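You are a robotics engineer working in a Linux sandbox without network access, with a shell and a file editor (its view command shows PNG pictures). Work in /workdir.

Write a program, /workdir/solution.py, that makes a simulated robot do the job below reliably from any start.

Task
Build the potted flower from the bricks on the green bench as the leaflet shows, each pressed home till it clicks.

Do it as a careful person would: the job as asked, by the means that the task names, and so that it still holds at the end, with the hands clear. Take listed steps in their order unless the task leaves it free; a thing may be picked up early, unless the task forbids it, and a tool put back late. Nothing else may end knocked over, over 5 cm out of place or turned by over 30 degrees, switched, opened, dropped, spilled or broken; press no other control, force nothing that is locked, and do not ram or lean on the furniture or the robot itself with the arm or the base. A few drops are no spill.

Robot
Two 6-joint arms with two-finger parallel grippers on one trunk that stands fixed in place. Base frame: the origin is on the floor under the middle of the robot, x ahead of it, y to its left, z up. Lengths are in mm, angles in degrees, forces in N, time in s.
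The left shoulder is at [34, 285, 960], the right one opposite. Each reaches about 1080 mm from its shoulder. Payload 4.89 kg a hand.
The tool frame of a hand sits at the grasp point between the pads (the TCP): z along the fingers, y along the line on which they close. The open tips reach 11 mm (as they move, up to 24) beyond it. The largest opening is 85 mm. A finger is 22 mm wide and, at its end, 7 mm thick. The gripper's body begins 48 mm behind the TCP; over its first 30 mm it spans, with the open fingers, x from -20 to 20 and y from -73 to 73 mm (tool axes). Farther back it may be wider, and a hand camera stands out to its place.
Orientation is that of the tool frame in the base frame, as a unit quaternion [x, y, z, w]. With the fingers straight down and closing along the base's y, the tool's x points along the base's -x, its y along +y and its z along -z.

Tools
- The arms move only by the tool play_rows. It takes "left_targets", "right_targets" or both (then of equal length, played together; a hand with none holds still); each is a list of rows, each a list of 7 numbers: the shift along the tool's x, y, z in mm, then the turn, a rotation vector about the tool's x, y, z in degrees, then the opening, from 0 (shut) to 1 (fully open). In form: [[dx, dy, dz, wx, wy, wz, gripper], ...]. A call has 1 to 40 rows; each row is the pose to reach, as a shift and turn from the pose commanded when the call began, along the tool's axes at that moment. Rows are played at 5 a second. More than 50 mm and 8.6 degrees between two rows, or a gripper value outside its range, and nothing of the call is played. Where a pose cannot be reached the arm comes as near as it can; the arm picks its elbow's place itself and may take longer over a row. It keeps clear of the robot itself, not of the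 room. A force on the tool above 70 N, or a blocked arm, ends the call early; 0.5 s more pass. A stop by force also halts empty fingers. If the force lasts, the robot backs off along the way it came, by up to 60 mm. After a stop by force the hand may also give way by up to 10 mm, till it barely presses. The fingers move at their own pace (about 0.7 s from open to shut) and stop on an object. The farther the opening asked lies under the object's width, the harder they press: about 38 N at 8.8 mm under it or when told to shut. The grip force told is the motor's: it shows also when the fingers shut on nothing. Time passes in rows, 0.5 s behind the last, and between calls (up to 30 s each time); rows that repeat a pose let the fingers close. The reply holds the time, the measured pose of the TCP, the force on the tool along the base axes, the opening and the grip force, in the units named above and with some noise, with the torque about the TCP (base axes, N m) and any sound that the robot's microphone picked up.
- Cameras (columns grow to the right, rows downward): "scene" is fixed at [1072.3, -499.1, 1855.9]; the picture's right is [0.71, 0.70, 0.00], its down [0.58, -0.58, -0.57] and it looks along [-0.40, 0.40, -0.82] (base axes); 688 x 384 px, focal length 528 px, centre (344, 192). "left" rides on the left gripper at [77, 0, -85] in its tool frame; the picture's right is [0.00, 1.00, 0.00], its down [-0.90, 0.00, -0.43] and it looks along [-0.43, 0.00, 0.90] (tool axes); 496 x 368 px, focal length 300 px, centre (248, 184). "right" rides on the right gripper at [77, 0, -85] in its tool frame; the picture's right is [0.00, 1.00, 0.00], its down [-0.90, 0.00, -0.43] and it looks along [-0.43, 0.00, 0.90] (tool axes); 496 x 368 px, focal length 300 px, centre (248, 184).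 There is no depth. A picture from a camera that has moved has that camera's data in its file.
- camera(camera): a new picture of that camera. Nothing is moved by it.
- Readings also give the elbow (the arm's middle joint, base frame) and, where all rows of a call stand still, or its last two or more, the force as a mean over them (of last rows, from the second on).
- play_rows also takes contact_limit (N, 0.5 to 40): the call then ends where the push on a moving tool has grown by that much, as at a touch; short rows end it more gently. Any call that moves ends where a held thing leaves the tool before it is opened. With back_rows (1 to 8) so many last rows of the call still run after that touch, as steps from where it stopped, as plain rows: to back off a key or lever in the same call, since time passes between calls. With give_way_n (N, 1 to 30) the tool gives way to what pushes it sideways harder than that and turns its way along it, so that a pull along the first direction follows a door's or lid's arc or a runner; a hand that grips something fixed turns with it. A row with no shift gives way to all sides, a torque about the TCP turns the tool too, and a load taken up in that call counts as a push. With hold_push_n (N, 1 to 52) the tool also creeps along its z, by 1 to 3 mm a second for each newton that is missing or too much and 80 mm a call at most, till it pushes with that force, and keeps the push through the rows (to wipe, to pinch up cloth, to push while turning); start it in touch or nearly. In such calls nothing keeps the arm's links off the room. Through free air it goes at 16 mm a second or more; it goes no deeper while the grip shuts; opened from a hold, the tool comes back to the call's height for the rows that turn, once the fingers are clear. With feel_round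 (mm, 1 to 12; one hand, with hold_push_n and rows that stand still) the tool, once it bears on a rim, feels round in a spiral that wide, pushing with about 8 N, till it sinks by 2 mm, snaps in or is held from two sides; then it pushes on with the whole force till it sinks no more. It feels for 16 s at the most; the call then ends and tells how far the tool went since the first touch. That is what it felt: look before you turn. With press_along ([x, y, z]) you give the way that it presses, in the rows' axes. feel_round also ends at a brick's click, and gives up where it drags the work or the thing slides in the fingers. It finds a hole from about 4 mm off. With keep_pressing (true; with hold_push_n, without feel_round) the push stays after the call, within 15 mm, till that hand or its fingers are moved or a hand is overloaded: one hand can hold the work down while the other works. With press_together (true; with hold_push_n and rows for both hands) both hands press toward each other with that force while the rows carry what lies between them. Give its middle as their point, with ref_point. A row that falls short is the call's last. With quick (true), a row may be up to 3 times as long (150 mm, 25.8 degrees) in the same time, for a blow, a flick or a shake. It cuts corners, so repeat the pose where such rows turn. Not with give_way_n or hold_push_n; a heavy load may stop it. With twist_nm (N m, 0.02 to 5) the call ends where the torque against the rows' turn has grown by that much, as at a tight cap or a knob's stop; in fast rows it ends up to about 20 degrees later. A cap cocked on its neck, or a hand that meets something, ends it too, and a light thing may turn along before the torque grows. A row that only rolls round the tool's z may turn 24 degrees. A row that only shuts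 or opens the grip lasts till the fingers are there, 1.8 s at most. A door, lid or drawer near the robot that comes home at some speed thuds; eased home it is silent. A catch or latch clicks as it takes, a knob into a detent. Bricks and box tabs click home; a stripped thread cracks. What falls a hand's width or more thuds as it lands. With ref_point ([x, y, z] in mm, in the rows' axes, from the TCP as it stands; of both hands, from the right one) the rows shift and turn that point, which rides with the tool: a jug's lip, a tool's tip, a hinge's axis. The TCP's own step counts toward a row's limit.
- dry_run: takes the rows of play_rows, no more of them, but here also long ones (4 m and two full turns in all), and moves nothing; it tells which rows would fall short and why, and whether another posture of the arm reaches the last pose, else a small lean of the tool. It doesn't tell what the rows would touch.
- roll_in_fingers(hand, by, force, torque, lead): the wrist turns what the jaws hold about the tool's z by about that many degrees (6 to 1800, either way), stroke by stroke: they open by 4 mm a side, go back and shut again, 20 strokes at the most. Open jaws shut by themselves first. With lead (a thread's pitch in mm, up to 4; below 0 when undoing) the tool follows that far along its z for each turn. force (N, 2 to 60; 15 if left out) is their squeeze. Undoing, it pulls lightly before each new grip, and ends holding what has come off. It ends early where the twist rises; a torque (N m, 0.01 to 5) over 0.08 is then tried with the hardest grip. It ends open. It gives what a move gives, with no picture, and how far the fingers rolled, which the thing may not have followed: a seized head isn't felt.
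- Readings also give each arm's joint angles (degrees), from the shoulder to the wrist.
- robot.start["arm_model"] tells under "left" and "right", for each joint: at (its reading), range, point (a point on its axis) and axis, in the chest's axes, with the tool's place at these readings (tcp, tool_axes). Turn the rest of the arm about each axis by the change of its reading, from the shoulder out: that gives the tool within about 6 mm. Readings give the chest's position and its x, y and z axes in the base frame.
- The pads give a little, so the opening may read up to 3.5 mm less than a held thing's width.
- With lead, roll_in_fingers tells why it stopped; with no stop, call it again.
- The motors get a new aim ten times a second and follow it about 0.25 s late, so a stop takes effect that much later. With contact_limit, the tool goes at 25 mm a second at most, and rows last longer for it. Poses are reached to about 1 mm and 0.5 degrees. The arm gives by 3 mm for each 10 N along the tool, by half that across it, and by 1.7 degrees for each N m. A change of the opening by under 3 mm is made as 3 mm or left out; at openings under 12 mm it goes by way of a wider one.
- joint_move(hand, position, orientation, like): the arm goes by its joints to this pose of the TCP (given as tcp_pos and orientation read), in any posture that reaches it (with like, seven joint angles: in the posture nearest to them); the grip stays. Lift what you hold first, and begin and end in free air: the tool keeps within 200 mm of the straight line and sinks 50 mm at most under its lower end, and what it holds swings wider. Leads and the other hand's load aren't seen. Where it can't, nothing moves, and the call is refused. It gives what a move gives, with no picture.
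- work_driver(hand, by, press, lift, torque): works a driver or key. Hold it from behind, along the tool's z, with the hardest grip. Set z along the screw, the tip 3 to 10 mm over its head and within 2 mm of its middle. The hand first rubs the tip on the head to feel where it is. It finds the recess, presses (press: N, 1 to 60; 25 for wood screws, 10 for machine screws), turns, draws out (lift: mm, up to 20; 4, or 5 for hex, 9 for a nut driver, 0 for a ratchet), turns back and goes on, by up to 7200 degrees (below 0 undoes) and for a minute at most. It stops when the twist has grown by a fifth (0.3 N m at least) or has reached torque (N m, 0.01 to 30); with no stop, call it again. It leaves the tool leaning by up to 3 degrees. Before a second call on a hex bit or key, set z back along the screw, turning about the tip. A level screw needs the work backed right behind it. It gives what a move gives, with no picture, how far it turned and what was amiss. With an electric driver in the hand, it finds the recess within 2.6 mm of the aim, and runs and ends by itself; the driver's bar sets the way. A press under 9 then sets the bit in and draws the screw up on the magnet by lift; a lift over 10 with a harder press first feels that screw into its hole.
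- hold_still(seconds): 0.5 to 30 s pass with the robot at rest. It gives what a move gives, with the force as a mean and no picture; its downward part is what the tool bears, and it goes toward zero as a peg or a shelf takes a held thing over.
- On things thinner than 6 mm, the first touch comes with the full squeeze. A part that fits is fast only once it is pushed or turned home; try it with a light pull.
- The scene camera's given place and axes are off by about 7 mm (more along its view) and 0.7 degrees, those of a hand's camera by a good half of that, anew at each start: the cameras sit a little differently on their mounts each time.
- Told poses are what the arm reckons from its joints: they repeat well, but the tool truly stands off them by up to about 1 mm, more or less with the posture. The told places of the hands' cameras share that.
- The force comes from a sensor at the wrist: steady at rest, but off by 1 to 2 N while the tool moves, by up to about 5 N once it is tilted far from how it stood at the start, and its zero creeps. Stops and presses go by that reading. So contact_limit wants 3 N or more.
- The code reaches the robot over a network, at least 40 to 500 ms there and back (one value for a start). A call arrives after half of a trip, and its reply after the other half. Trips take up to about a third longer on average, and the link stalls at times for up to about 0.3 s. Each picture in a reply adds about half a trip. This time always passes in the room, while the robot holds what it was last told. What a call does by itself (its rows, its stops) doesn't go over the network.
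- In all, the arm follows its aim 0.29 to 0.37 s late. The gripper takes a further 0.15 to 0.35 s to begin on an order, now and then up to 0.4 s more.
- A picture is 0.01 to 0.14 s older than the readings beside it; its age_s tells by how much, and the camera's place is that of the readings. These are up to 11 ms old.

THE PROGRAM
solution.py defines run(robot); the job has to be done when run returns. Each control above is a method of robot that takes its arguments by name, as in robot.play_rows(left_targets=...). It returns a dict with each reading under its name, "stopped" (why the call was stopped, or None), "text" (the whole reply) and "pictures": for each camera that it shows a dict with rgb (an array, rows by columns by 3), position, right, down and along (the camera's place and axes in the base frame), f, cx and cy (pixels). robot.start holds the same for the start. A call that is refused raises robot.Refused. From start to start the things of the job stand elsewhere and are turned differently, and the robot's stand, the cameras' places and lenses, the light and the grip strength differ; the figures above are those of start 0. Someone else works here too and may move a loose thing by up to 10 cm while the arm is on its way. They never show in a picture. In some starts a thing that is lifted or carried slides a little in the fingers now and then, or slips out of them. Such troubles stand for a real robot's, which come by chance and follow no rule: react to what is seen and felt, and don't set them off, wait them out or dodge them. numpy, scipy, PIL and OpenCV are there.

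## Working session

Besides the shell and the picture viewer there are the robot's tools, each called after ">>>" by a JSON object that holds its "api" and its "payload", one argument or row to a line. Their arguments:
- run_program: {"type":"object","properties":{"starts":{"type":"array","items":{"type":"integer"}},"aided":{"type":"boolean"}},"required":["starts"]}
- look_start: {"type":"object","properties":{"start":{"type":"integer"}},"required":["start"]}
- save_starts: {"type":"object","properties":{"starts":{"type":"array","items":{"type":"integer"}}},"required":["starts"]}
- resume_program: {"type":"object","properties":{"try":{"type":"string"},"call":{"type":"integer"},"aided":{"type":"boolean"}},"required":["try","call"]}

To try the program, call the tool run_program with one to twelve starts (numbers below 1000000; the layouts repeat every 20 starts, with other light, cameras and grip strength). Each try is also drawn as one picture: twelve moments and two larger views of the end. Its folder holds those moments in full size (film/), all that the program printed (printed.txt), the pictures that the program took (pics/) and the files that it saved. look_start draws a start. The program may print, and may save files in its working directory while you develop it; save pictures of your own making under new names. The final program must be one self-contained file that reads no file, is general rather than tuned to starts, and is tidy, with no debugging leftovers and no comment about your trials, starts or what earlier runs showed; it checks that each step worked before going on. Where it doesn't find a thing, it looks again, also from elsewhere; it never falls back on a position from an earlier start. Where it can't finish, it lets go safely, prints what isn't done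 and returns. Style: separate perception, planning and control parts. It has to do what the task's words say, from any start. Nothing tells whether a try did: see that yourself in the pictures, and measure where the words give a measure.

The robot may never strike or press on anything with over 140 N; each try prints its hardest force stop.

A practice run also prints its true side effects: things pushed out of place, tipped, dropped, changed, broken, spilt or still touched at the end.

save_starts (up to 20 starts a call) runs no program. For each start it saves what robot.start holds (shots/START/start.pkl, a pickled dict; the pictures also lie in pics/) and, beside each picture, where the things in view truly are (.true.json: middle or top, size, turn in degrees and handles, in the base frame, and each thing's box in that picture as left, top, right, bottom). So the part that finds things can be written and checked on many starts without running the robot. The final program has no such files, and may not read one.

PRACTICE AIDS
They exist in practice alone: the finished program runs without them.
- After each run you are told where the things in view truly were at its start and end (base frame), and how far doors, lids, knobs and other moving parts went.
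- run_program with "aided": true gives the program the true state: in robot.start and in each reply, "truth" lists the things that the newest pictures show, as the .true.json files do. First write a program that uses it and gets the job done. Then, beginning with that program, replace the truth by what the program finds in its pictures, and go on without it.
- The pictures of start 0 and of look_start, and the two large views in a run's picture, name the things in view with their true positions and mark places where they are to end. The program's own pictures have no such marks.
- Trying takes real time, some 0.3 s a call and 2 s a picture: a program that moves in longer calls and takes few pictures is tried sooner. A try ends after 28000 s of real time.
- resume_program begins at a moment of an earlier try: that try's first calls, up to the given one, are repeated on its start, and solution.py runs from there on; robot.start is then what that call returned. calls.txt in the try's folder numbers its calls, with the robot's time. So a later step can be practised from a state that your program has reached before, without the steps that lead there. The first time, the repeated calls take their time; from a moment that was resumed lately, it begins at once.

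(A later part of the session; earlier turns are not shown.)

```bash
cd /workdir; wc -l src/*; cat src/a_model.py; cat src/c_plan.py
```

```text
   274 src/a_model.py
   386 src/b_see.py
    56 src/b_see2.py
   435 src/b_see3.py
   437 src/c_plan.py
   110 src/d_control.py
   453 src/e_job.py
  2151 total
"""Builds the potted flower of the brick leaflet.

The file has five parts: what is known beforehand (bricks, leaflet, robot), perception, planning,
control, and the job itself. Lengths are in mm, angles in degrees, forces in N; a pose is a 4 x 4 matrix.
"""
from collections import namedtuple
from dataclasses import dataclass
from functools import cached_property, lru_cache
from itertools import islice, pairwise, product

import cv2
import numpy as np
from scipy.optimize import least_squares
from scipy.spatial.transform import Rotation

# ======================================================================================================
# What is known beforehand
# ======================================================================================================

PITCH, PLAY = 16.0, 0.2
BRICK, PLATE = 19.2, 6.4
STUD_HEIGHT, STUD_RADII, BEVEL = 4.2, (4.65, 2.85), 0.15
WALL, TUBE_RADII = 3.0, (6.6, 4.8)
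USUAL_BENCH_HEIGHT = 740.0


def stud_grid(long, wide):
    return PITCH * np.array([(i - (long - 1) / 2, j - (wide - 1) / 2)
                             for i in range(long) for j in range(wide)]).reshape(-1, 2)


class Kind(namedtuple("Kind", "colour long wide height studded")):
    """A sort of part. Its frame sits in the middle of its underside, x along its length, z up."""

    @property
    def size(self):
        return np.array([self.long * PITCH - PLAY, self.wide * PITCH - PLAY, self.height])

    @property
    def top(self):
        return self.height + STUD_HEIGHT * self.studded

    @property
    def studs(self):
        return stud_grid(self.long, self.wide * self.studded)

    @property
    def tubes(self):
        return stud_grid(self.long - 1, self.wide - 1)

    @property
    def symmetry(self):
        """The smallest turn about its upright that leaves it looking the same."""
        return 90 if self.long == self.wide else 180

    def __str__(self):
        sort = "brick" if self.height == BRICK else "plate" if self.studded else "tile"
        return f"{self.colour} {self.wide}x{self.long} {sort}"


BASE = Kind("blue", 6, 6, PLATE, True)
POT = Kind("orange", 4, 2, BRICK, True)
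SOIL = Kind("black", 4, 2, PLATE, True)
STEM = Kind("green", 2, 2, BRICK, True)
LEAVES = Kind("green", 6, 2, PLATE, True)
LONG_PETAL = Kind("red", 4, 2, BRICK, True)
SHORT_PETAL = Kind("red", 2, 2, BRICK, True)
HEART = Kind("yellow", 2, 2, BRICK, True)
CAP = Kind("white", 2, 2, PLATE, False)

# The leaflet's steps 2 to 11, layer on layer over the base plate: (kind, x, y in studs, turn).
LAYERS = (
    ((POT, 0, -1, 0), (POT, 0, 1, 0)),
    ((POT, -1, 0, 90), (POT, 1, 0, 90)),
    ((SOIL, 0, -1, 0), (SOIL, 0, 1, 0)),
    ((STEM, 0, 0, 0),),
    ((LEAVES, 0, 0, 0),),
    ((STEM, 0, 0, 0),),
    ((LONG_PETAL, 0, 0, 0),),
    ((HEART, 0, 0, 0), (SHORT_PETAL, -2, 0, 0), (SHORT_PETAL, 2, 0, 0)),
    ((LONG_PETAL, 0, 0, 0),),
    ((CAP, 0, 0, 0),),
)

LEAFLET_WIDTH, LEAFLET_HEIGHT, LEAFLET_DEPTH, LEAFLET_LEAN = 420.0, 297.0, 193.0, 27.0

ARM_FOOT = {"right": np.array([60.0, -420.0, 960.0]), "left": np.array([60.0, 420.0, 960.0])}
ARM_INWARD = {"right": 1.0, "left": -1.0}
UPPER_ARM, FOREARM, WRIST_ASIDE, WRIST_AHEAD, WRIST_TO_TCP = 425.0, 392.0, 136.0, 100.0, 242.0
FULL_OPENING, FINGER_WIDTH = 85.0, 22.0
CORNERS = np.array([(x, y, z) for x in (-1, 1) for y in (-1, 1) for z in (-1, 1)])
CAMERA_MOUNT = np.array([[0, -0.90251, -0.43067, 76.9], [1, 0, 0, 0], [0, -0.43067, 0.90251, -84.3], [0, 0, 0, 1]])


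def tip_reach(opening):
    """How far the fingertips stand beyond the TCP: they swing on links as they close."""
    return np.sqrt(57.5 ** 2 - (opening / 2 - 5.5) ** 2) - 33.1


def pose(position=(0, 0, 0), turn=(0, 0, 0)):
    """A pose from a position and a rotation vector."""
    result = np.eye(4)
    result[:3, :3] = cv2.Rodrigues(np.radians(np.array(turn, float)))[0]
    result[:3, 3] = position
    return result


def level_pose(x, y, z, yaw):
    return pose((x, y, z), (0, 0, yaw))


def shifted(start, shift):
    """The same pose, moved along the base axes."""
    return pose(shift) @ start


def inverse(frame):
    return np.linalg.inv(frame)


def carry(frame, points):
    return np.asarray(points) @ frame[:3, :3].T + frame[:3, 3]


def heading(vector):
    return np.degrees(np.arctan2(vector[..., 1], vector[..., 0]))


def wrap(angle, period=360.0):
    return (angle + period / 2) % period - period / 2


def distance(first, second):
    return np.linalg.norm(first[:3, 3] - second[:3, 3])


def turn_between(first, second):
    return np.degrees(np.arccos(np.clip((np.sum(first[:3, :3] * second[:3, :3]) - 1) / 2, -1, 1)))


def tool_pose(position, yaw, tilt=0.0):
    """Fingers down, turned by yaw, then tilted about their closing line; a positive tilt lifts the camera.

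    Arrays of positions and angles give a stack of poses.
    """
    x, y, z, yaw, tilt = np.broadcast_arrays(*np.moveaxis(position, -1, 0), np.radians(yaw), np.radians(tilt))
    cos, sin, down, lean, zero = np.cos(yaw), np.sin(yaw), -np.cos(tilt), np.sin(tilt), np.zeros(x.shape)
    rows = np.array([[down * cos, -sin, -lean * cos, x], [down * sin, cos, -lean * sin, y],
                     [lean, zero, down, z], [zero, zero, zero, zero + 1]])
    return np.moveaxis(rows, (0, 1), (-2, -1))


def yaw_and_tilt(tool):
    yaw = heading(tool[:3, 1]) - 90
    return yaw, np.degrees(np.arctan2(tool[2, 0], -tool[2, 2]))


@lru_cache(maxsize=None)
def hand_balls(opening):
    """Balls (x, y, z, radius in the tool frame) that cover the fingers, and those that cover the rest."""
    half, tip = opening / 2, tip_reach(opening)
    fingers = [(x, side * (half + radius), tip - back, radius) for side in (-1, 1)
               for back, radius in ((3.5, 3.5), (9, 4), (15, 5), (22, 6), (30, 7))
               for x in np.linspace(radius - 11, 11 - radius, 4)]
    joint, knuckle = np.array([half + 22, tip - 51]), np.array([59, -80])
    body = [(x, side * y, z, 10) for side in (-1, 1) for x in (-9, 9)
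            for y, z in [(half + 11, tip - 40)] + [joint + (knuckle - joint) * t for t in (0, 0.33, 0.66, 1)]]
    body += [(0, y, -70, 22) for y in (-36, -12, 12, 36)] + [(0, 0, -100, 39), (50, 0, -105, 20)]
    body += [(84, y, -97, 27) for y in (-10, 10)]
    return np.array(fingers), np.array(body, float)


def leaflet_boxes(foot, margin):
    """The leaning board and the prop behind it; their frame is in the middle of the board's lower edge."""
    board = foot @ pose(turn=(-LEAFLET_LEAN, 0, 0)) @ pose((0, 2, LEAFLET_HEIGHT / 2))
    prop = foot @ pose((0, LEAFLET_DEPTH - 55, 75))
    return [(board, np.array([LEAFLET_WIDTH / 2, 2, LEAFLET_HEIGHT / 2]) + margin),
            (prop, np.array([LEAFLET_WIDTH / 2, 55, 75]) + margin)]


def stand_boxes(side):
    """What a hand may meet of the robot itself: the beam, the post on it, and the other arm when it is parked."""
    return [(pose((0, 0, 905)), np.array([140, 560, 65])), (pose((0, 0, 1050)), np.array([70, 70, 450])),
            (pose((50, 440 * ARM_INWARD[side], 1200)), np.array([200, 170, 260]))]


def corners_of(box):
    frame, half = box
    return carry(frame, CORNERS * half)


def box_gaps(centres, radii, boxes, ample):
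    """For each row of balls: the least gap between them and any of the boxes, but no more than `ample`."""
    gaps, radii = np.full(centres.shape[:2], ample), np.broadcast_to(radii, centres.shape[:2])
    low, high = (centres - radii[..., None] - ample), (centres + radii[..., None] + ample)
    least, most = low.min((0, 1), initial=np.inf), high.max((0, 1), initial=-np.inf)
    for frame, half in boxes:
        middle, extent = frame[:3, 3], np.abs(frame[:3, :3]) @ half
        if (least < middle + extent).all() and (most > middle - extent).all():
            near = (low[..., 2] < middle[2] + extent[2]) & (low[..., 0] < middle[0] + extent[0])
            outside = np.abs((centres[near] - middle) @ frame[:3, :3]) - half
            apart = np.linalg.norm(np.maximum(outside, 0), axis=1) + np.minimum(outside.max(1), 0)
            gaps[near] = np.minimum(gaps[near], apart - radii[near])
    return gaps.min(1)


Slot = namedtuple("Slot", "step kind place")


def leaflet_slots():
    """Where each part belongs in the base plate's frame, in building order."""
    slots, floor = [], BASE.height
    for step, layer in enumerate(LAYERS, start=2):
        slots += [Slot(step, kind, level_pose(x * PITCH, y * PITCH, floor, turn)) for kind, x, y, turn in layer]
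        floor += layer[0][0].height
    return slots


def studs_under(number):
    """How many studs a slot's part goes onto."""
    slot = SLOTS[number]
    below = [part for part in assembly(inverse(slot.place), number) if abs(part.pose[2, 3] + part.kind.height) < 1]
    studs = np.vstack([carry(part.pose, np.pad(part.kind.studs, ((0, 0), (0, 1)))) for part in below])
    return (np.abs(studs[:, :2]) < slot.kind.size[:2] / 2).all(1).sum()


SLOTS = leaflet_slots()
KINDS = tuple(dict.fromkeys(slot.kind for slot in SLOTS))


@dataclass(eq=False)
class Part:
    kind: Kind
    pose: np.ndarray

    @property
    def middle(self):
        return carry(self.pose, (0, 0, self.kind.height / 2))

    @property
    def upright(self):
        return self.pose[2, 2] > 0.99

    @cached_property
    def box(self):
        """Its bounds with the studs, as (pose of the middle, half sizes)."""
        half = np.append(self.kind.size[:2], self.kind.top) / 2
        return self.pose @ pose((0, 0, half[2])), half

    @property
    def lowest(self):
        return corners_of(self.box)[:, 2].min()

    def stands_on(self, height):
        return self.upright and abs(self.pose[2, 3] - height) < 2.5


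def put_down(part, height):
    """The part raised or lowered till it lies on a level top."""
    return Part(part.kind, shifted(part.pose, (0, 0, height - part.lowest)))


def moved(parts, frame):
    return [Part(part.kind, frame @ part.pose) for part in parts]


def assembly(base_pose, count):
    """The base plate with the first so many parts on it."""
    return [Part(BASE, base_pose)] + [Part(slot.kind, base_pose @ slot.place) for slot in SLOTS[:count]]


class Trouble(Exception):
    """A step that did not work out; the job decides what to try next."""



# ======================================================================================================
# Planning
# ======================================================================================================

ROW_SHIFT, ROW_TURN = 40.0, 7.5
ROLL_LIMIT, ROLL_SPARE = 173.0, 6.0
AMPLE_GAP, TRAVEL_MARGIN, ARM_MARGIN, BENCH_MARGIN = 30.0, 8.0, 4.0, 3.0
TIP_CLEARANCE, OPENING_SPARE = 0.8, 12.0
LOOK_HEIGHT, LIFT, ABOVE_LEAFLET = 55.0, 30.0, 340.0
BUILDER, EASY_REACH = "right", (420.0, 880.0)
TILT_RANGE = (-52.0, 80.0)
ROUTE_RISES = (0, 15, 30, 50, 75, 105, 140, 180, 230, 290, 350)
PARKING = {"right": tool_pose((280, -560, 1250), -30), "left": tool_pose((317, 727, 1320), 70)}

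Arm = namedtuple("Arm", "reached azimuth centres radii")


def arm_azimuth(side, wrists):
    """The heading of the arm's plane with the wrist at these places."""
    way = wrists - ARM_FOOT[side]
    spread = np.maximum(np.hypot(way[:, 0], way[:, 1]), WRIST_ASIDE + 1)
    return heading(way) - ARM_INWARD[side] * np.degrees(np.arcsin(WRIST_ASIDE / spread))


def arm_links(side, tools, roll_spare=ROLL_SPARE):
    """For a stack of tool poses: whether the arm reaches them, its heading, and balls that cover its links."""
    foot, approach = ARM_FOOT[side], tools[:, :3, 2]
    wrist = tools[:, :3, 3] - WRIST_TO_TCP * approach - foot
    azimuth = np.radians(arm_azimuth(side, wrist + foot))
    out = np.stack([np.cos(azimuth), np.sin(azimuth), 0 * azimuth], 1)
    across = np.stack([-np.sin(azimuth), np.cos(azimuth), 0 * azimuth], 1)
    ahead = np.cross(approach, across)
    ahead /= np.maximum(np.linalg.norm(ahead, axis=1, keepdims=True), 1e-6)
    aside = ARM_INWARD[side] * across
    knuckle = wrist - WRIST_AHEAD * ahead
    forearm_end = knuckle - WRIST_ASIDE * aside
    span = np.linalg.norm(forearm_end, axis=1)
    rise = np.arctan2(forearm_end[:, 2], np.sum(forearm_end * out, 1))
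    rise += np.arccos(np.clip((UPPER_ARM ** 2 + span ** 2 - FOREARM ** 2) / (2 * UPPER_ARM * span), -1, 1))
    elbow = UPPER_ARM * (out * np.cos(rise)[:, None] + np.outer(np.sin(rise), (0, 0, 1)))
    roll = np.degrees(np.arctan2(np.sum(tools[:, :3, 1] * ahead, 1), np.sum(tools[:, :3, 1] * across, 1)))
    reached = ((span < UPPER_ARM + FOREARM - 3) & (span > 150) & (np.abs(roll) < ROLL_LIMIT - roll_spare)
               & (np.abs(np.sum(approach * across, 1)) < 0.93))
    links = ((0.6 * elbow + 138 * aside, elbow + 138 * aside, 56, 4), (elbow, elbow + 160 * aside, 60, 4),
             (elbow, forearm_end, 46, 12), (forearm_end - 15 * aside, knuckle, 46, 5),
             (knuckle - 15 * ahead, wrist, 45, 4), (wrist - 20 * approach, wrist + 125 * approach, 42, 6))
    centres = [a[:, None] + (b - a)[:, None] * np.linspace(0, 1, count)[:, None] for a, b, _, count in links]
    radii = np.concatenate([np.full(count, float(radius)) for _, _, radius, count in links])
    return Arm(reached, np.degrees(azimuth), np.concatenate(centres, 1) + foot, radii)


def part_balls(held):
    """Balls in the tool frame that cover a held part."""
    half = held.kind.size[:2] / 2 - 3
    grid = [(x, y, z) for x in np.linspace(-1, 1, 2 * held.kind.long + 1) * half[0]
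            for y in np.linspace(-1, 1, 3) * half[1] for z in (3.0, held.kind.top - 3)]
    return np.c_[carry(held.pose, grid), np.full(len(grid), 3.0)]


def place_balls(tools, balls):
    return balls[:, :3] @ tools[:, :3, :3].transpose(0, 2, 1) + tools[:, None, :3, 3]


def glide(side, start, goal, shift=ROW_SHIFT, turn=ROW_TURN):
    """Poses on the straight way from start to goal, one for each row, turning the way the wrist allows."""
    ends = np.stack([start, goal])
    azimuths = arm_azimuth(side, ends[:, :3, 3] - WRIST_TO_TCP * ends[:, :3, 2])
    angles = np.array([yaw_and_tilt(start), yaw_and_tilt(goal)])
    angles[:, 0] = azimuths + wrap(angles[:, 0] - azimuths)
    way, swing = goal[:3, 3] - start[:3, 3], angles[1] - angles[0]
    count = max(1, int(np.ceil(max(np.linalg.norm(way) / shift, np.linalg.norm(swing) / turn))))
    while True:
        shares = np.concatenate([[0], (np.arange(count) + 0.5) / count if count > 1 else [], [1]])
        places = start[:3, 3] + np.outer(shares, way)
        sway = arm_azimuth(side, places)
        sway -= sway[0] + shares * (sway[-1] - sway[0])
        yaws, tilts = angles[0, 0] + shares * swing[0] + sway, angles[0, 1] + shares * swing[1]
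        if np.hypot(np.diff(yaws), np.diff(tilts)).max() <= turn + 0.3:
            return [*tool_pose(places, yaws, tilts)[1:-1], goal]
        count += 1


def overhead(side, tool, height):
    """Poses at that height over the tool: straight above, drawn toward the arm's foot, or turned a little."""
< truncated lines 370-453 >
...t its camera would newly see."""
    places = top.cells[::5, ::5][(grown(top.bare, 5) | cells_near(np.array([550, -50]), 250))[::5, ::5]]
    places = np.vstack([places + (0, 0, max(height, lowest)) for height in (190, 280)])
    tools = np.vstack([tool_pose(places, facing_yaw(BUILDER, places) + yaw) for yaw in (-90, -30, 30, 90, 160)])
    tools = tools[arm_links(BUILDER, tools).reached]
    for earlier in visited:
        far = np.linalg.norm(tools[:, :3, 3] - earlier[:3, 3], axis=1) > 120
        tools = tools[far | (tools[:, :3, 0] @ earlier[:3, 0] < 0.7)]
    interest = top.interest.ravel()
    chosen = np.argsort(-interest)[:1500]
    points = np.float32(top.cells.reshape(-1, 3)[chosen])
    gains = np.concatenate([well_seen(np.float32(batch @ CAMERA_MOUNT), points) @ interest[chosen]
                            for batch in np.array_split(tools, 10)])
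    return tools[np.argsort(-gains / (1 + effort(start, tools)))[:200]]


def close_ups(spot, start, eyes):
    """Poses of the builder's hand that show a spot from near by, best first: from another side than the eyes."""
    sight = carry(CAMERA_MOUNT, np.outer((190, 260, 340), (0, -0.17, 1)))
    yaws, tilts, depths = (grid.ravel() for grid in np.meshgrid(np.arange(0, 360, 20), (-25, 0, 20, 45), range(3)))
    tools = tool_pose((0, 0, 0), yaws, tilts)
    tools[:, :3, 3] = spot - np.einsum("nij,nj->ni", tools[:, :3, :3], sight[depths])
    lines = (tools @ CAMERA_MOUNT)[:, :3, 3] - spot
    lines /= np.linalg.norm(lines, axis=1, keepdims=True)
    sameness = np.max([lines @ (eye - spot) / np.linalg.norm(eye - spot) for eye in eyes] + [0 * tilts + 0.55], 0)
    return tools[np.argsort(effort(start, tools) + 0.15 * depths + np.abs(tilts) / 300 + 2 * sameness)]


def calibration_poses(top):
    """Close views of the base plate that differ in turn, height, offset and tilt."""
    middle = top.base[:3, 3]
    for yaw, ahead, aside, height, tilt in ((-100, 40, 25, 100, 0), (-45, 0, 0, 65, 0), (-20, 75, -55, 160, 0),
                                            (0, 15, 0, 90, 20), (45, 20, 0, 70, 0), (90, 50, -20, 95, 0),
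                                            (145, 10, 0, 75, 0)):
        frame = level_pose(*middle, facing_yaw(BUILDER, middle) + yaw)
        yield tool_pose(carry(frame, (ahead, aside, height)), heading(frame[:3, 0]), tilt)


Style = namedtuple("Style", "tilt skew slide lift", defaults=(0, 0, 0, 0))
Grasp = namedtuple("Grasp", "side part style tool width breadth opening")


def grips(part, bench, style=Style()):
    """Tool poses that have the part between the fingers by two opposite walls, with its width and its breadth there.

    The tool may tilt about the closing line, stand askew to the walls, slide along them and hold them higher up.
    """
    corners, floor = corners_of(part.box), bench + TIP_CLEARANCE + FINGER_WIDTH / 2 * abs(np.sin(np.radians(style.tilt)))
    low, high = corners[:, 2].min(), corners[:, 2].max()
    tip_height = max(floor, (low + high) / 2 - 5.2, high - 28) + style.lift
    for line, width, length in zip(part.pose[:3, :2].T, part.kind.size[:2], part.kind.size[1::-1]):
        if abs(line[2]) < 0.5 and width < FULL_OPENING - 12 and abs(style.slide) < length / 2 - 10:
            for side in (line, -line):
                tool = tool_pose((0, 0, 0), heading(side) - 90 + style.skew, style.tilt)
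                tip = part.middle + 3 * tool[:3, 2] + style.slide * np.cross(side, (0, 0, 1))
                tool[:3, 3] = (*tip[:2], tip_height) - tip_reach(width) * tool[:3, 2]
                yield tool, width, np.ptp(corners @ tool[:3, 1])


def grasps(room, part, styles):
    """The grasps in these styles that the arm can make, each with the gap that it leaves."""
    spare = OPENING_SPARE if room.side == BUILDER else 2 * OPENING_SPARE
    found = [Grasp(room.side, part, style, tool, width, breadth, min(FULL_OPENING, 2 * np.ceil((breadth + spare) / 2)))
             for style in styles for tool, width, breadth in grips(part, room.bench, style)]
    options = []
    for opening in {grasp.opening for grasp in found}:
        group = [grasp for grasp in found if grasp.opening == opening and grasp.breadth < opening - 6]
        if group:
            options += zip(group, room.gap_from_above([grasp.tool for grasp in group], opening))
    return [(grasp, gap) for grasp, gap in options if gap > 0.5]


def regrasp(top, grasp):
    """The same grasp on the part as the newest picture shows it, or None if it is no longer about there."""
    for part in top.fresh:
        if part.kind == grasp.part.kind and part.pose[:3, 2] @ grasp.part.pose[:3, 2] > 0.95:
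            for tool, width, breadth in grips(part, top.height, grasp.style):
                if (width == grasp.width and distance(tool, grasp.tool) < 12 and turn_between(tool, grasp.tool) < 12
                        and Room(top, grasp.side, part).gap_from_above([tool], grasp.opening, None, 0)[0] > -0.5):
                    return grasp._replace(part=part, tool=tool, breadth=breadth)
    return None


def as_held(grasp):
    """The part in the tool frame."""
    return Part(grasp.part.kind, inverse(grasp.tool) @ grasp.part.pose)


def discredit(grasp, failed):
    """A cost for being like one of the grasps that have failed."""
    return 4 * sum(distance(grasp.tool, tool) < 15 and turn_between(grasp.tool, tool) < 8 for tool in failed)


def seatings(top, number, held, width):
    """The turns of a held part in its slot at which the fingers and the arm stay clear, with tool pose and gap."""
    slot, room = SLOTS[number], Room(top, built=number)
    turns = [level_pose(0, 0, 0, angle) for angle in range(0, 360, slot.kind.symmetry)]
    tools = top.base @ slot.place @ np.array(turns) @ inverse(held.pose)
    fingers, _ = room.gaps(tools, width + 1)
    _, arm = room.gaps(np.vstack([tools, shifted(tools, (0, 0, LOOK_HEIGHT))]), width + OPENING_SPARE)
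    return [(turn, tool, gap) for turn, tool, finger_gap, gap in zip(turns, tools, fingers, arm.reshape(2, -1).min(0))
            if finger_gap > -0.5 and gap > ARM_MARGIN]


def is_held_square(held):
    """Whether the part sits so in the fingers that a push along them goes straight through its middle."""
    return -held.pose[2, 2] > np.cos(np.radians(4)) and abs(held.middle[0]) < 6


def neighbour_clearance(top):
    """A small level shift away from a part of the same layer that is already in place."""
    slot, before = SLOTS[top.built], SLOTS[top.built - 1]
    away = top.base[:3, :3] @ slot.place[:3, 3] * (1, 1, 0)
    return 1.5 * away / np.linalg.norm(away) if before.step == slot.step else np.zeros(3)


def firm_push(number):
    """A force that surely takes a slot's part home."""
    return min(30, 8 + 3 * studs_under(number))


def lies_in_slot(top, part):
    """Whether a loose part sits over the studs of the next slot, so that it only has to be pressed."""
    slot = SLOTS[top.built]
    offset = inverse(top.base @ slot.place) @ part.pose
    return (part.kind == slot.kind and np.hypot(*offset[:2, 3]) < 2 and abs(offset[2, 3] - 2) < 4.5
            and offset[2, 2] > 0.99 and abs(wrap(heading(offset[:3, 0]), slot.kind.symmetry)) < 4)


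def touches_plant(top, part, within):
    balls = part_balls(part)
    return box_gaps(balls[None, :, :3], balls[:, 3], [other.box for other in top.plant], AMPLE_GAP)[0] < within


def pressing_poses(top, start):
    """Poses of the shut fingertips on the part in the next slot: its middle, then those ends that are borne."""
    slot = SLOTS[top.built]
    frame = top.base @ slot.place @ pose((0, 0, slot.kind.top + tip_reach(0)))
    tools = tool_pose(frame[:3, 3], heading(frame[:3, 0]) + np.arange(0, 360, 90))
    gaps = Room(top).gaps(tools, 0)[1]
    tool = min(zip(tools, gaps), key=lambda way: awkwardness(*way) + turn_between(start, way[0]) / 100)[0]
    return [shifted(tool, frame[:3, 0] * x) for x in ((0, -PITCH, PITCH) if studs_under(top.built) > 4 else (0, 0))]


def awkwardness(tool, gap):
    """Small where the wrist is near the middle of its range and the arm has room."""
    return abs(wrap(yaw_and_tilt(tool)[0] - facing_yaw(BUILDER, tool[:3, 3]))) / 60 + max(0, 25 - gap) / 5


def direct_grasps(top, part, number, room):
    """The grasps from straight above that let the builder set the part in a slot, as (cost, grasp)."""
    if part.stands_on(top.height):
        for grasp, gap in grasps(room, part, [Style()]):
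            ways = seatings(top, number, as_held(grasp), grasp.width)
            if ways:
                yield (min(awkwardness(*way[1:]) for way in ways) + awkwardness(grasp.tool, AMPLE_GAP)
                       + max(0, 6 - gap) + (grasp.width > 40), grasp)


def is_handy(top, part, without):
    """Whether the builder can take the part from straight above, even when the plant has grown up to its slot."""
    numbers = [number for number in range(top.built, len(SLOTS)) if SLOTS[number].kind == part.kind]
    return all(any(direct_grasps(top, part, number, Room(top, BUILDER, without, number))) for number in numbers[-1:])


def orient_base(top):
    """Of the two ways that the leaves can point on the square base plate, picks the one with more room to work."""
    def cost(base):
        top.base, total = base, 0.0
        for number, slot in enumerate(SLOTS):
            total += min((awkwardness(tool, gap) for grip, width, _ in grips(Part(slot.kind, np.eye(4)), 0.0)
                          for _, tool, gap in seatings(top, number, Part(slot.kind, inverse(grip)), width)),
                         default=100)
        return total

    top.base = min(turned(top.base, (0, 90)), key=cost)


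def free_spots(top, radius, near, without=None):
    """Places on the bench, well in from its edge; the best first: near by and with free bench for that radius."""
    bench = top.bare.copy()
    for part in top.loose + top.plant[:1]:
        bench |= cells_near(part.middle, part.kind.size[0] / 2 + 2 * CELL)
    bench = closed(np.pad(bench, 5), 5)[5:-5, 5:-5] & ~top.cluttered
    inland = cv2.distanceTransform(np.uint8(np.pad(bench, 1)), cv2.DIST_L2, 5)[1:-1, 1:-1] * CELL
    spots = top.cells[inland > radius + CELL]
    clearance = box_gaps(spots[:, None] + (0, 0, 5), 0.0, Room(top, BUILDER, without).boxes, radius)
    cost = np.linalg.norm(spots - near, axis=1) + 12 * (radius - clearance)
    return spots[[index for index in np.argsort(cost) if clearance[index] > radius / 2]]


def fingertip_height(tool, opening):
    """The height of the fingers' lowest corner."""
    return tool[2, 3] + tip_reach(opening) * tool[2, 2] - FINGER_WIDTH / 2 * abs(tool[2, 0])


def landing(held, width, spot, yaw, tilt):
    """The tool pose that sets a held part down on the spot, as low as part and fingers allow."""
    tool = tool_pose((0, 0, 0), yaw, tilt)
    part = moved([held], tool)[0]
    return shifted(tool, spot - (*part.middle[:2], min(part.lowest, fingertip_height(tool, width))))


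def landings(top, side, held, width, start, tilt, without=None):
    """Tool poses that set a held part down on free bench in the builder's easy reach, those near the start first."""
    room, roll = Room(top, side, without), wrap(yaw_and_tilt(start)[0] - facing_yaw(side, start[:3, 3]))
    spots = free_spots(top, np.hypot(*held.kind.size[:2]) / 2 + 18, start[:3, 3], without)
    reach = np.linalg.norm((spots - ARM_FOOT[BUILDER])[:, :2], axis=1)
    spots = spots[(np.linalg.norm(spots - top.base[:3, 3], axis=1) > 150)
                  & (reach > EASY_REACH[0]) & (reach < EASY_REACH[1])]
    rolls = sorted((roll, *range(-150, 151, 30)), key=lambda other: abs(other - roll))
    for spot in spots[:240:2]:
        tools = np.array([landing(held, width, spot, facing_yaw(side, spot) + yaw, tilt) for yaw in rolls])
        yield from tools[room.gap_from_above(tools, width + OPENING_SPARE, held) > 6][:5:2]


def righting_tilts(held):
    """Tilts of the tool at which a held part would come down with its studs up or, from upside down, on the way."""
    level = np.degrees(np.arctan2(held.pose[0, 2], -held.pose[2, 2]))
    short = (0, 90) if held.kind.height == BRICK else (0, 30, 58, 68)
    for rest in short:
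        tilts = [tilt for tilt in wrap(level + np.array([-rest, rest])) if TILT_RANGE[0] < tilt < TILT_RANGE[1]]
        yield from ((tilt, rest) for tilt in dict.fromkeys(tilts))


Transfer = namedtuple("Transfer", "grasp landing")


def transfer_options(room, part, failed):
    """Grasps with the tilt at which to set the part down again, the most promising first."""
    stands = part.stands_on(room.bench)
    styles = [Style(tilt, skew, slide, lift) for tilt in (0, 15, 25, 35, 45, 55, 70, -15, -30, -45)
              for skew in ((0, -12, 12, -24, 24, -36, 36) if stands else (0, -20, 20))
              for slide in (0, -16, 16, -32, 32) for lift in ((0,) if stands else (0, 2, 5))]
    lean = np.degrees(np.arccos(np.clip(part.pose[2, 2], -1, 1)))
    options = [((abs(grasp.style.tilt) + abs(tilt)) / 30 + abs(grasp.style.skew) / 6 + abs(grasp.style.slide) / 8
                + grasp.style.lift / 2 + max(0, 10 - gap) / 2 + rest / 20 + 5 * abs(as_held(grasp).pose[1, 2])
                + discredit(grasp, failed), grasp, tilt)
               for grasp, gap in grasps(room, part, styles) for tilt, rest in righting_tilts(as_held(grasp))
               if rest == 0 or rest < lean - 45 or part.lowest > room.bench + 2]
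    return sorted(options, key=lambda option: option[0])


def neighbours(top, parts):
    """The other loose parts that lie near enough to these to be in the fingers' way, the nearest first."""
    def apart(other):
        return min((np.linalg.norm(other.middle - part.middle) for part in parts), default=np.inf)

    return sorted((other for other in top.loose if other not in parts and apart(other) < 80), key=apart)


def lands_well(top, part, without):
    """Whether a part that is set down so can be taken from there, or else has yet to be turned upright anyway."""
    return not part.upright or is_handy(top, put_down(part, top.height), without)


def plan_transfer(top, part, failed):
    """A grasp and a landing pose that bring a part within the builder's reach or nearer to upright, or None."""
    rooms = {side: Room(top, side, part) for side in ARM_FOOT}
    options = [(cost + 4 * (side != BUILDER), grasp, tilt) for side, room in rooms.items()
               for cost, grasp, tilt in transfer_options(room, part, failed)[:8]]
    for _, grasp, tilt in sorted(options, key=lambda option: option[0]):
        held, lifted = as_held(grasp), shifted(grasp.tool, (0, 0, LIFT))
        tools = islice(landings(top, grasp.side, held, grasp.width, grasp.tool, tilt, part), 36)
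        for tool in islice((tool for tool in tools if lands_well(top, moved([held], tool)[0], part)), 4):
            if rooms[grasp.side].route(lifted, shifted(tool, (0, 0, LIFT)), grasp.width, held):
                return Transfer(grasp, tool)
    return None
```

```bash
cd /workdir; cat src/d_control.py
```

```text
# ======================================================================================================
# Control
# ======================================================================================================

TOUCH = 5.0
PUSHES = (8, 14, 21, 30, 40)
HOME_WITHIN, MOST_SLIDE = 1.8, 5.0


class Hand:
    """One arm. Every move is reckoned from the measured pose, so errors do not add up."""

    def __init__(self, robot, side):
        self.robot, self.side = robot, side
        self.reading = robot.start
        self.asked_opening = FULL_OPENING
        self.camera_fix = None
        self.click_heights = []

    @property
    def pose(self):
        tool = pose(self.reading[f"{self.side}_tcp_pos"])
        tool[:3, :3] = Rotation.from_quat(self.reading[f"{self.side}_orientation"]).as_matrix()
        return tool

    @property
    def height(self):
        return self.pose[2, 3]

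    @property
    def opening(self):
        return self.reading[f"{self.side}_width"]

    def note(self, reply):
        self.reading = reply
        if "click" in str(reply.get("heard", "")):
            self.click_heights.append(self.height)
        return reply

    def view(self):
        return View(self.robot.camera(camera=self.side)["pictures"][self.side], self.camera_fix, self.opening)

    def as_seen_in(self, view, tool):
        """The pose to ask for so that the tool stands as planned against the things in a view just taken."""
        return self.pose @ inverse(view.tool) @ tool

    def play(self, tools, opening=None, **options):
        """Plays one row for each pose; tells why the call was stopped, or None."""
        if opening is not None:
            self.asked_opening = float(np.clip(opening, 0, FULL_OPENING))
        steps = inverse(self.pose) @ np.array(tools)
        turns = Rotation.from_matrix(steps[:, :3, :3]).as_rotvec(degrees=True)
        rows = np.c_[steps[:, :3, 3], turns, np.full(len(steps), self.asked_opening / FULL_OPENING)].round(4)
        try:
            return self.note(self.robot.play_rows(**{f"{self.side}_targets": rows.tolist()}, **options))["stopped"]
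        except self.robot.Refused as refusal:
            raise Trouble(f"a move was refused ({refusal})") from refusal

    def follow(self, tools, opening=None, within=3.0):
        """Goes through free air and comes to rest at the last pose."""
        goal, tools = tools[-1], list(tools)
        for _ in range(2):
            while tools:
                start = self.pose
                count = next((i for i, tool in enumerate(tools) if i == 38 or turn_between(start, tool) > 160),
                             len(tools))
                leg, tools = tools[:count], tools[count:]
                stopped = self.play(leg + [leg[-1]] * 2, opening)
                if stopped:
                    raise Trouble(f"the {self.side} arm was {stopped.split(';')[0]}")
                if distance(self.pose, leg[-1]) > 8 or turn_between(self.pose, leg[-1]) > 4:
                    raise Trouble(f"the {self.side} arm fell short of its goal")
            if distance(self.pose, goal) <= within and turn_between(self.pose, goal) < 1:
                return
            tools = glide(self.side, self.pose, goal)

    def move(self, goal, opening=None, within=3.0):
        self.follow(glide(self.side, self.pose, goal, 25.0), opening, within)

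    def rise(self, height):
        self.move(shifted(self.pose, (0, 0, height)))

    def feel(self, goal, limit=TOUCH):
        """Goes slowly toward the goal; tells whether a touch ended the move."""
        return bool(self.play(glide(self.side, self.pose, goal, 3.0), contact_limit=limit))

    def set_fingers(self, opening):
        self.play([self.pose] * 3, opening)

    def push(self, force):
        self.play([self.pose] * 6, hold_push_n=force)

    def has_clicked_at(self, height):
        """Other things in the room click too, so only a click at the depth of the seat counts."""
        return any(heard_at < height + HOME_WITHIN for heard_at in self.click_heights)

    def press_home(self, seat_height, firm):
        """Pushes harder step by step up to the firm force, and eases off; False if the part slid in the fingers."""
        for force in PUSHES:
            self.push(force)
            has_slid = self.height < seat_height - MOST_SLIDE
            if has_slid or force >= firm:
                break
        self.push(1)
        return not has_slid

    def rest(self, seconds):
        self.note(self.robot.hold_still(seconds=seconds))
```

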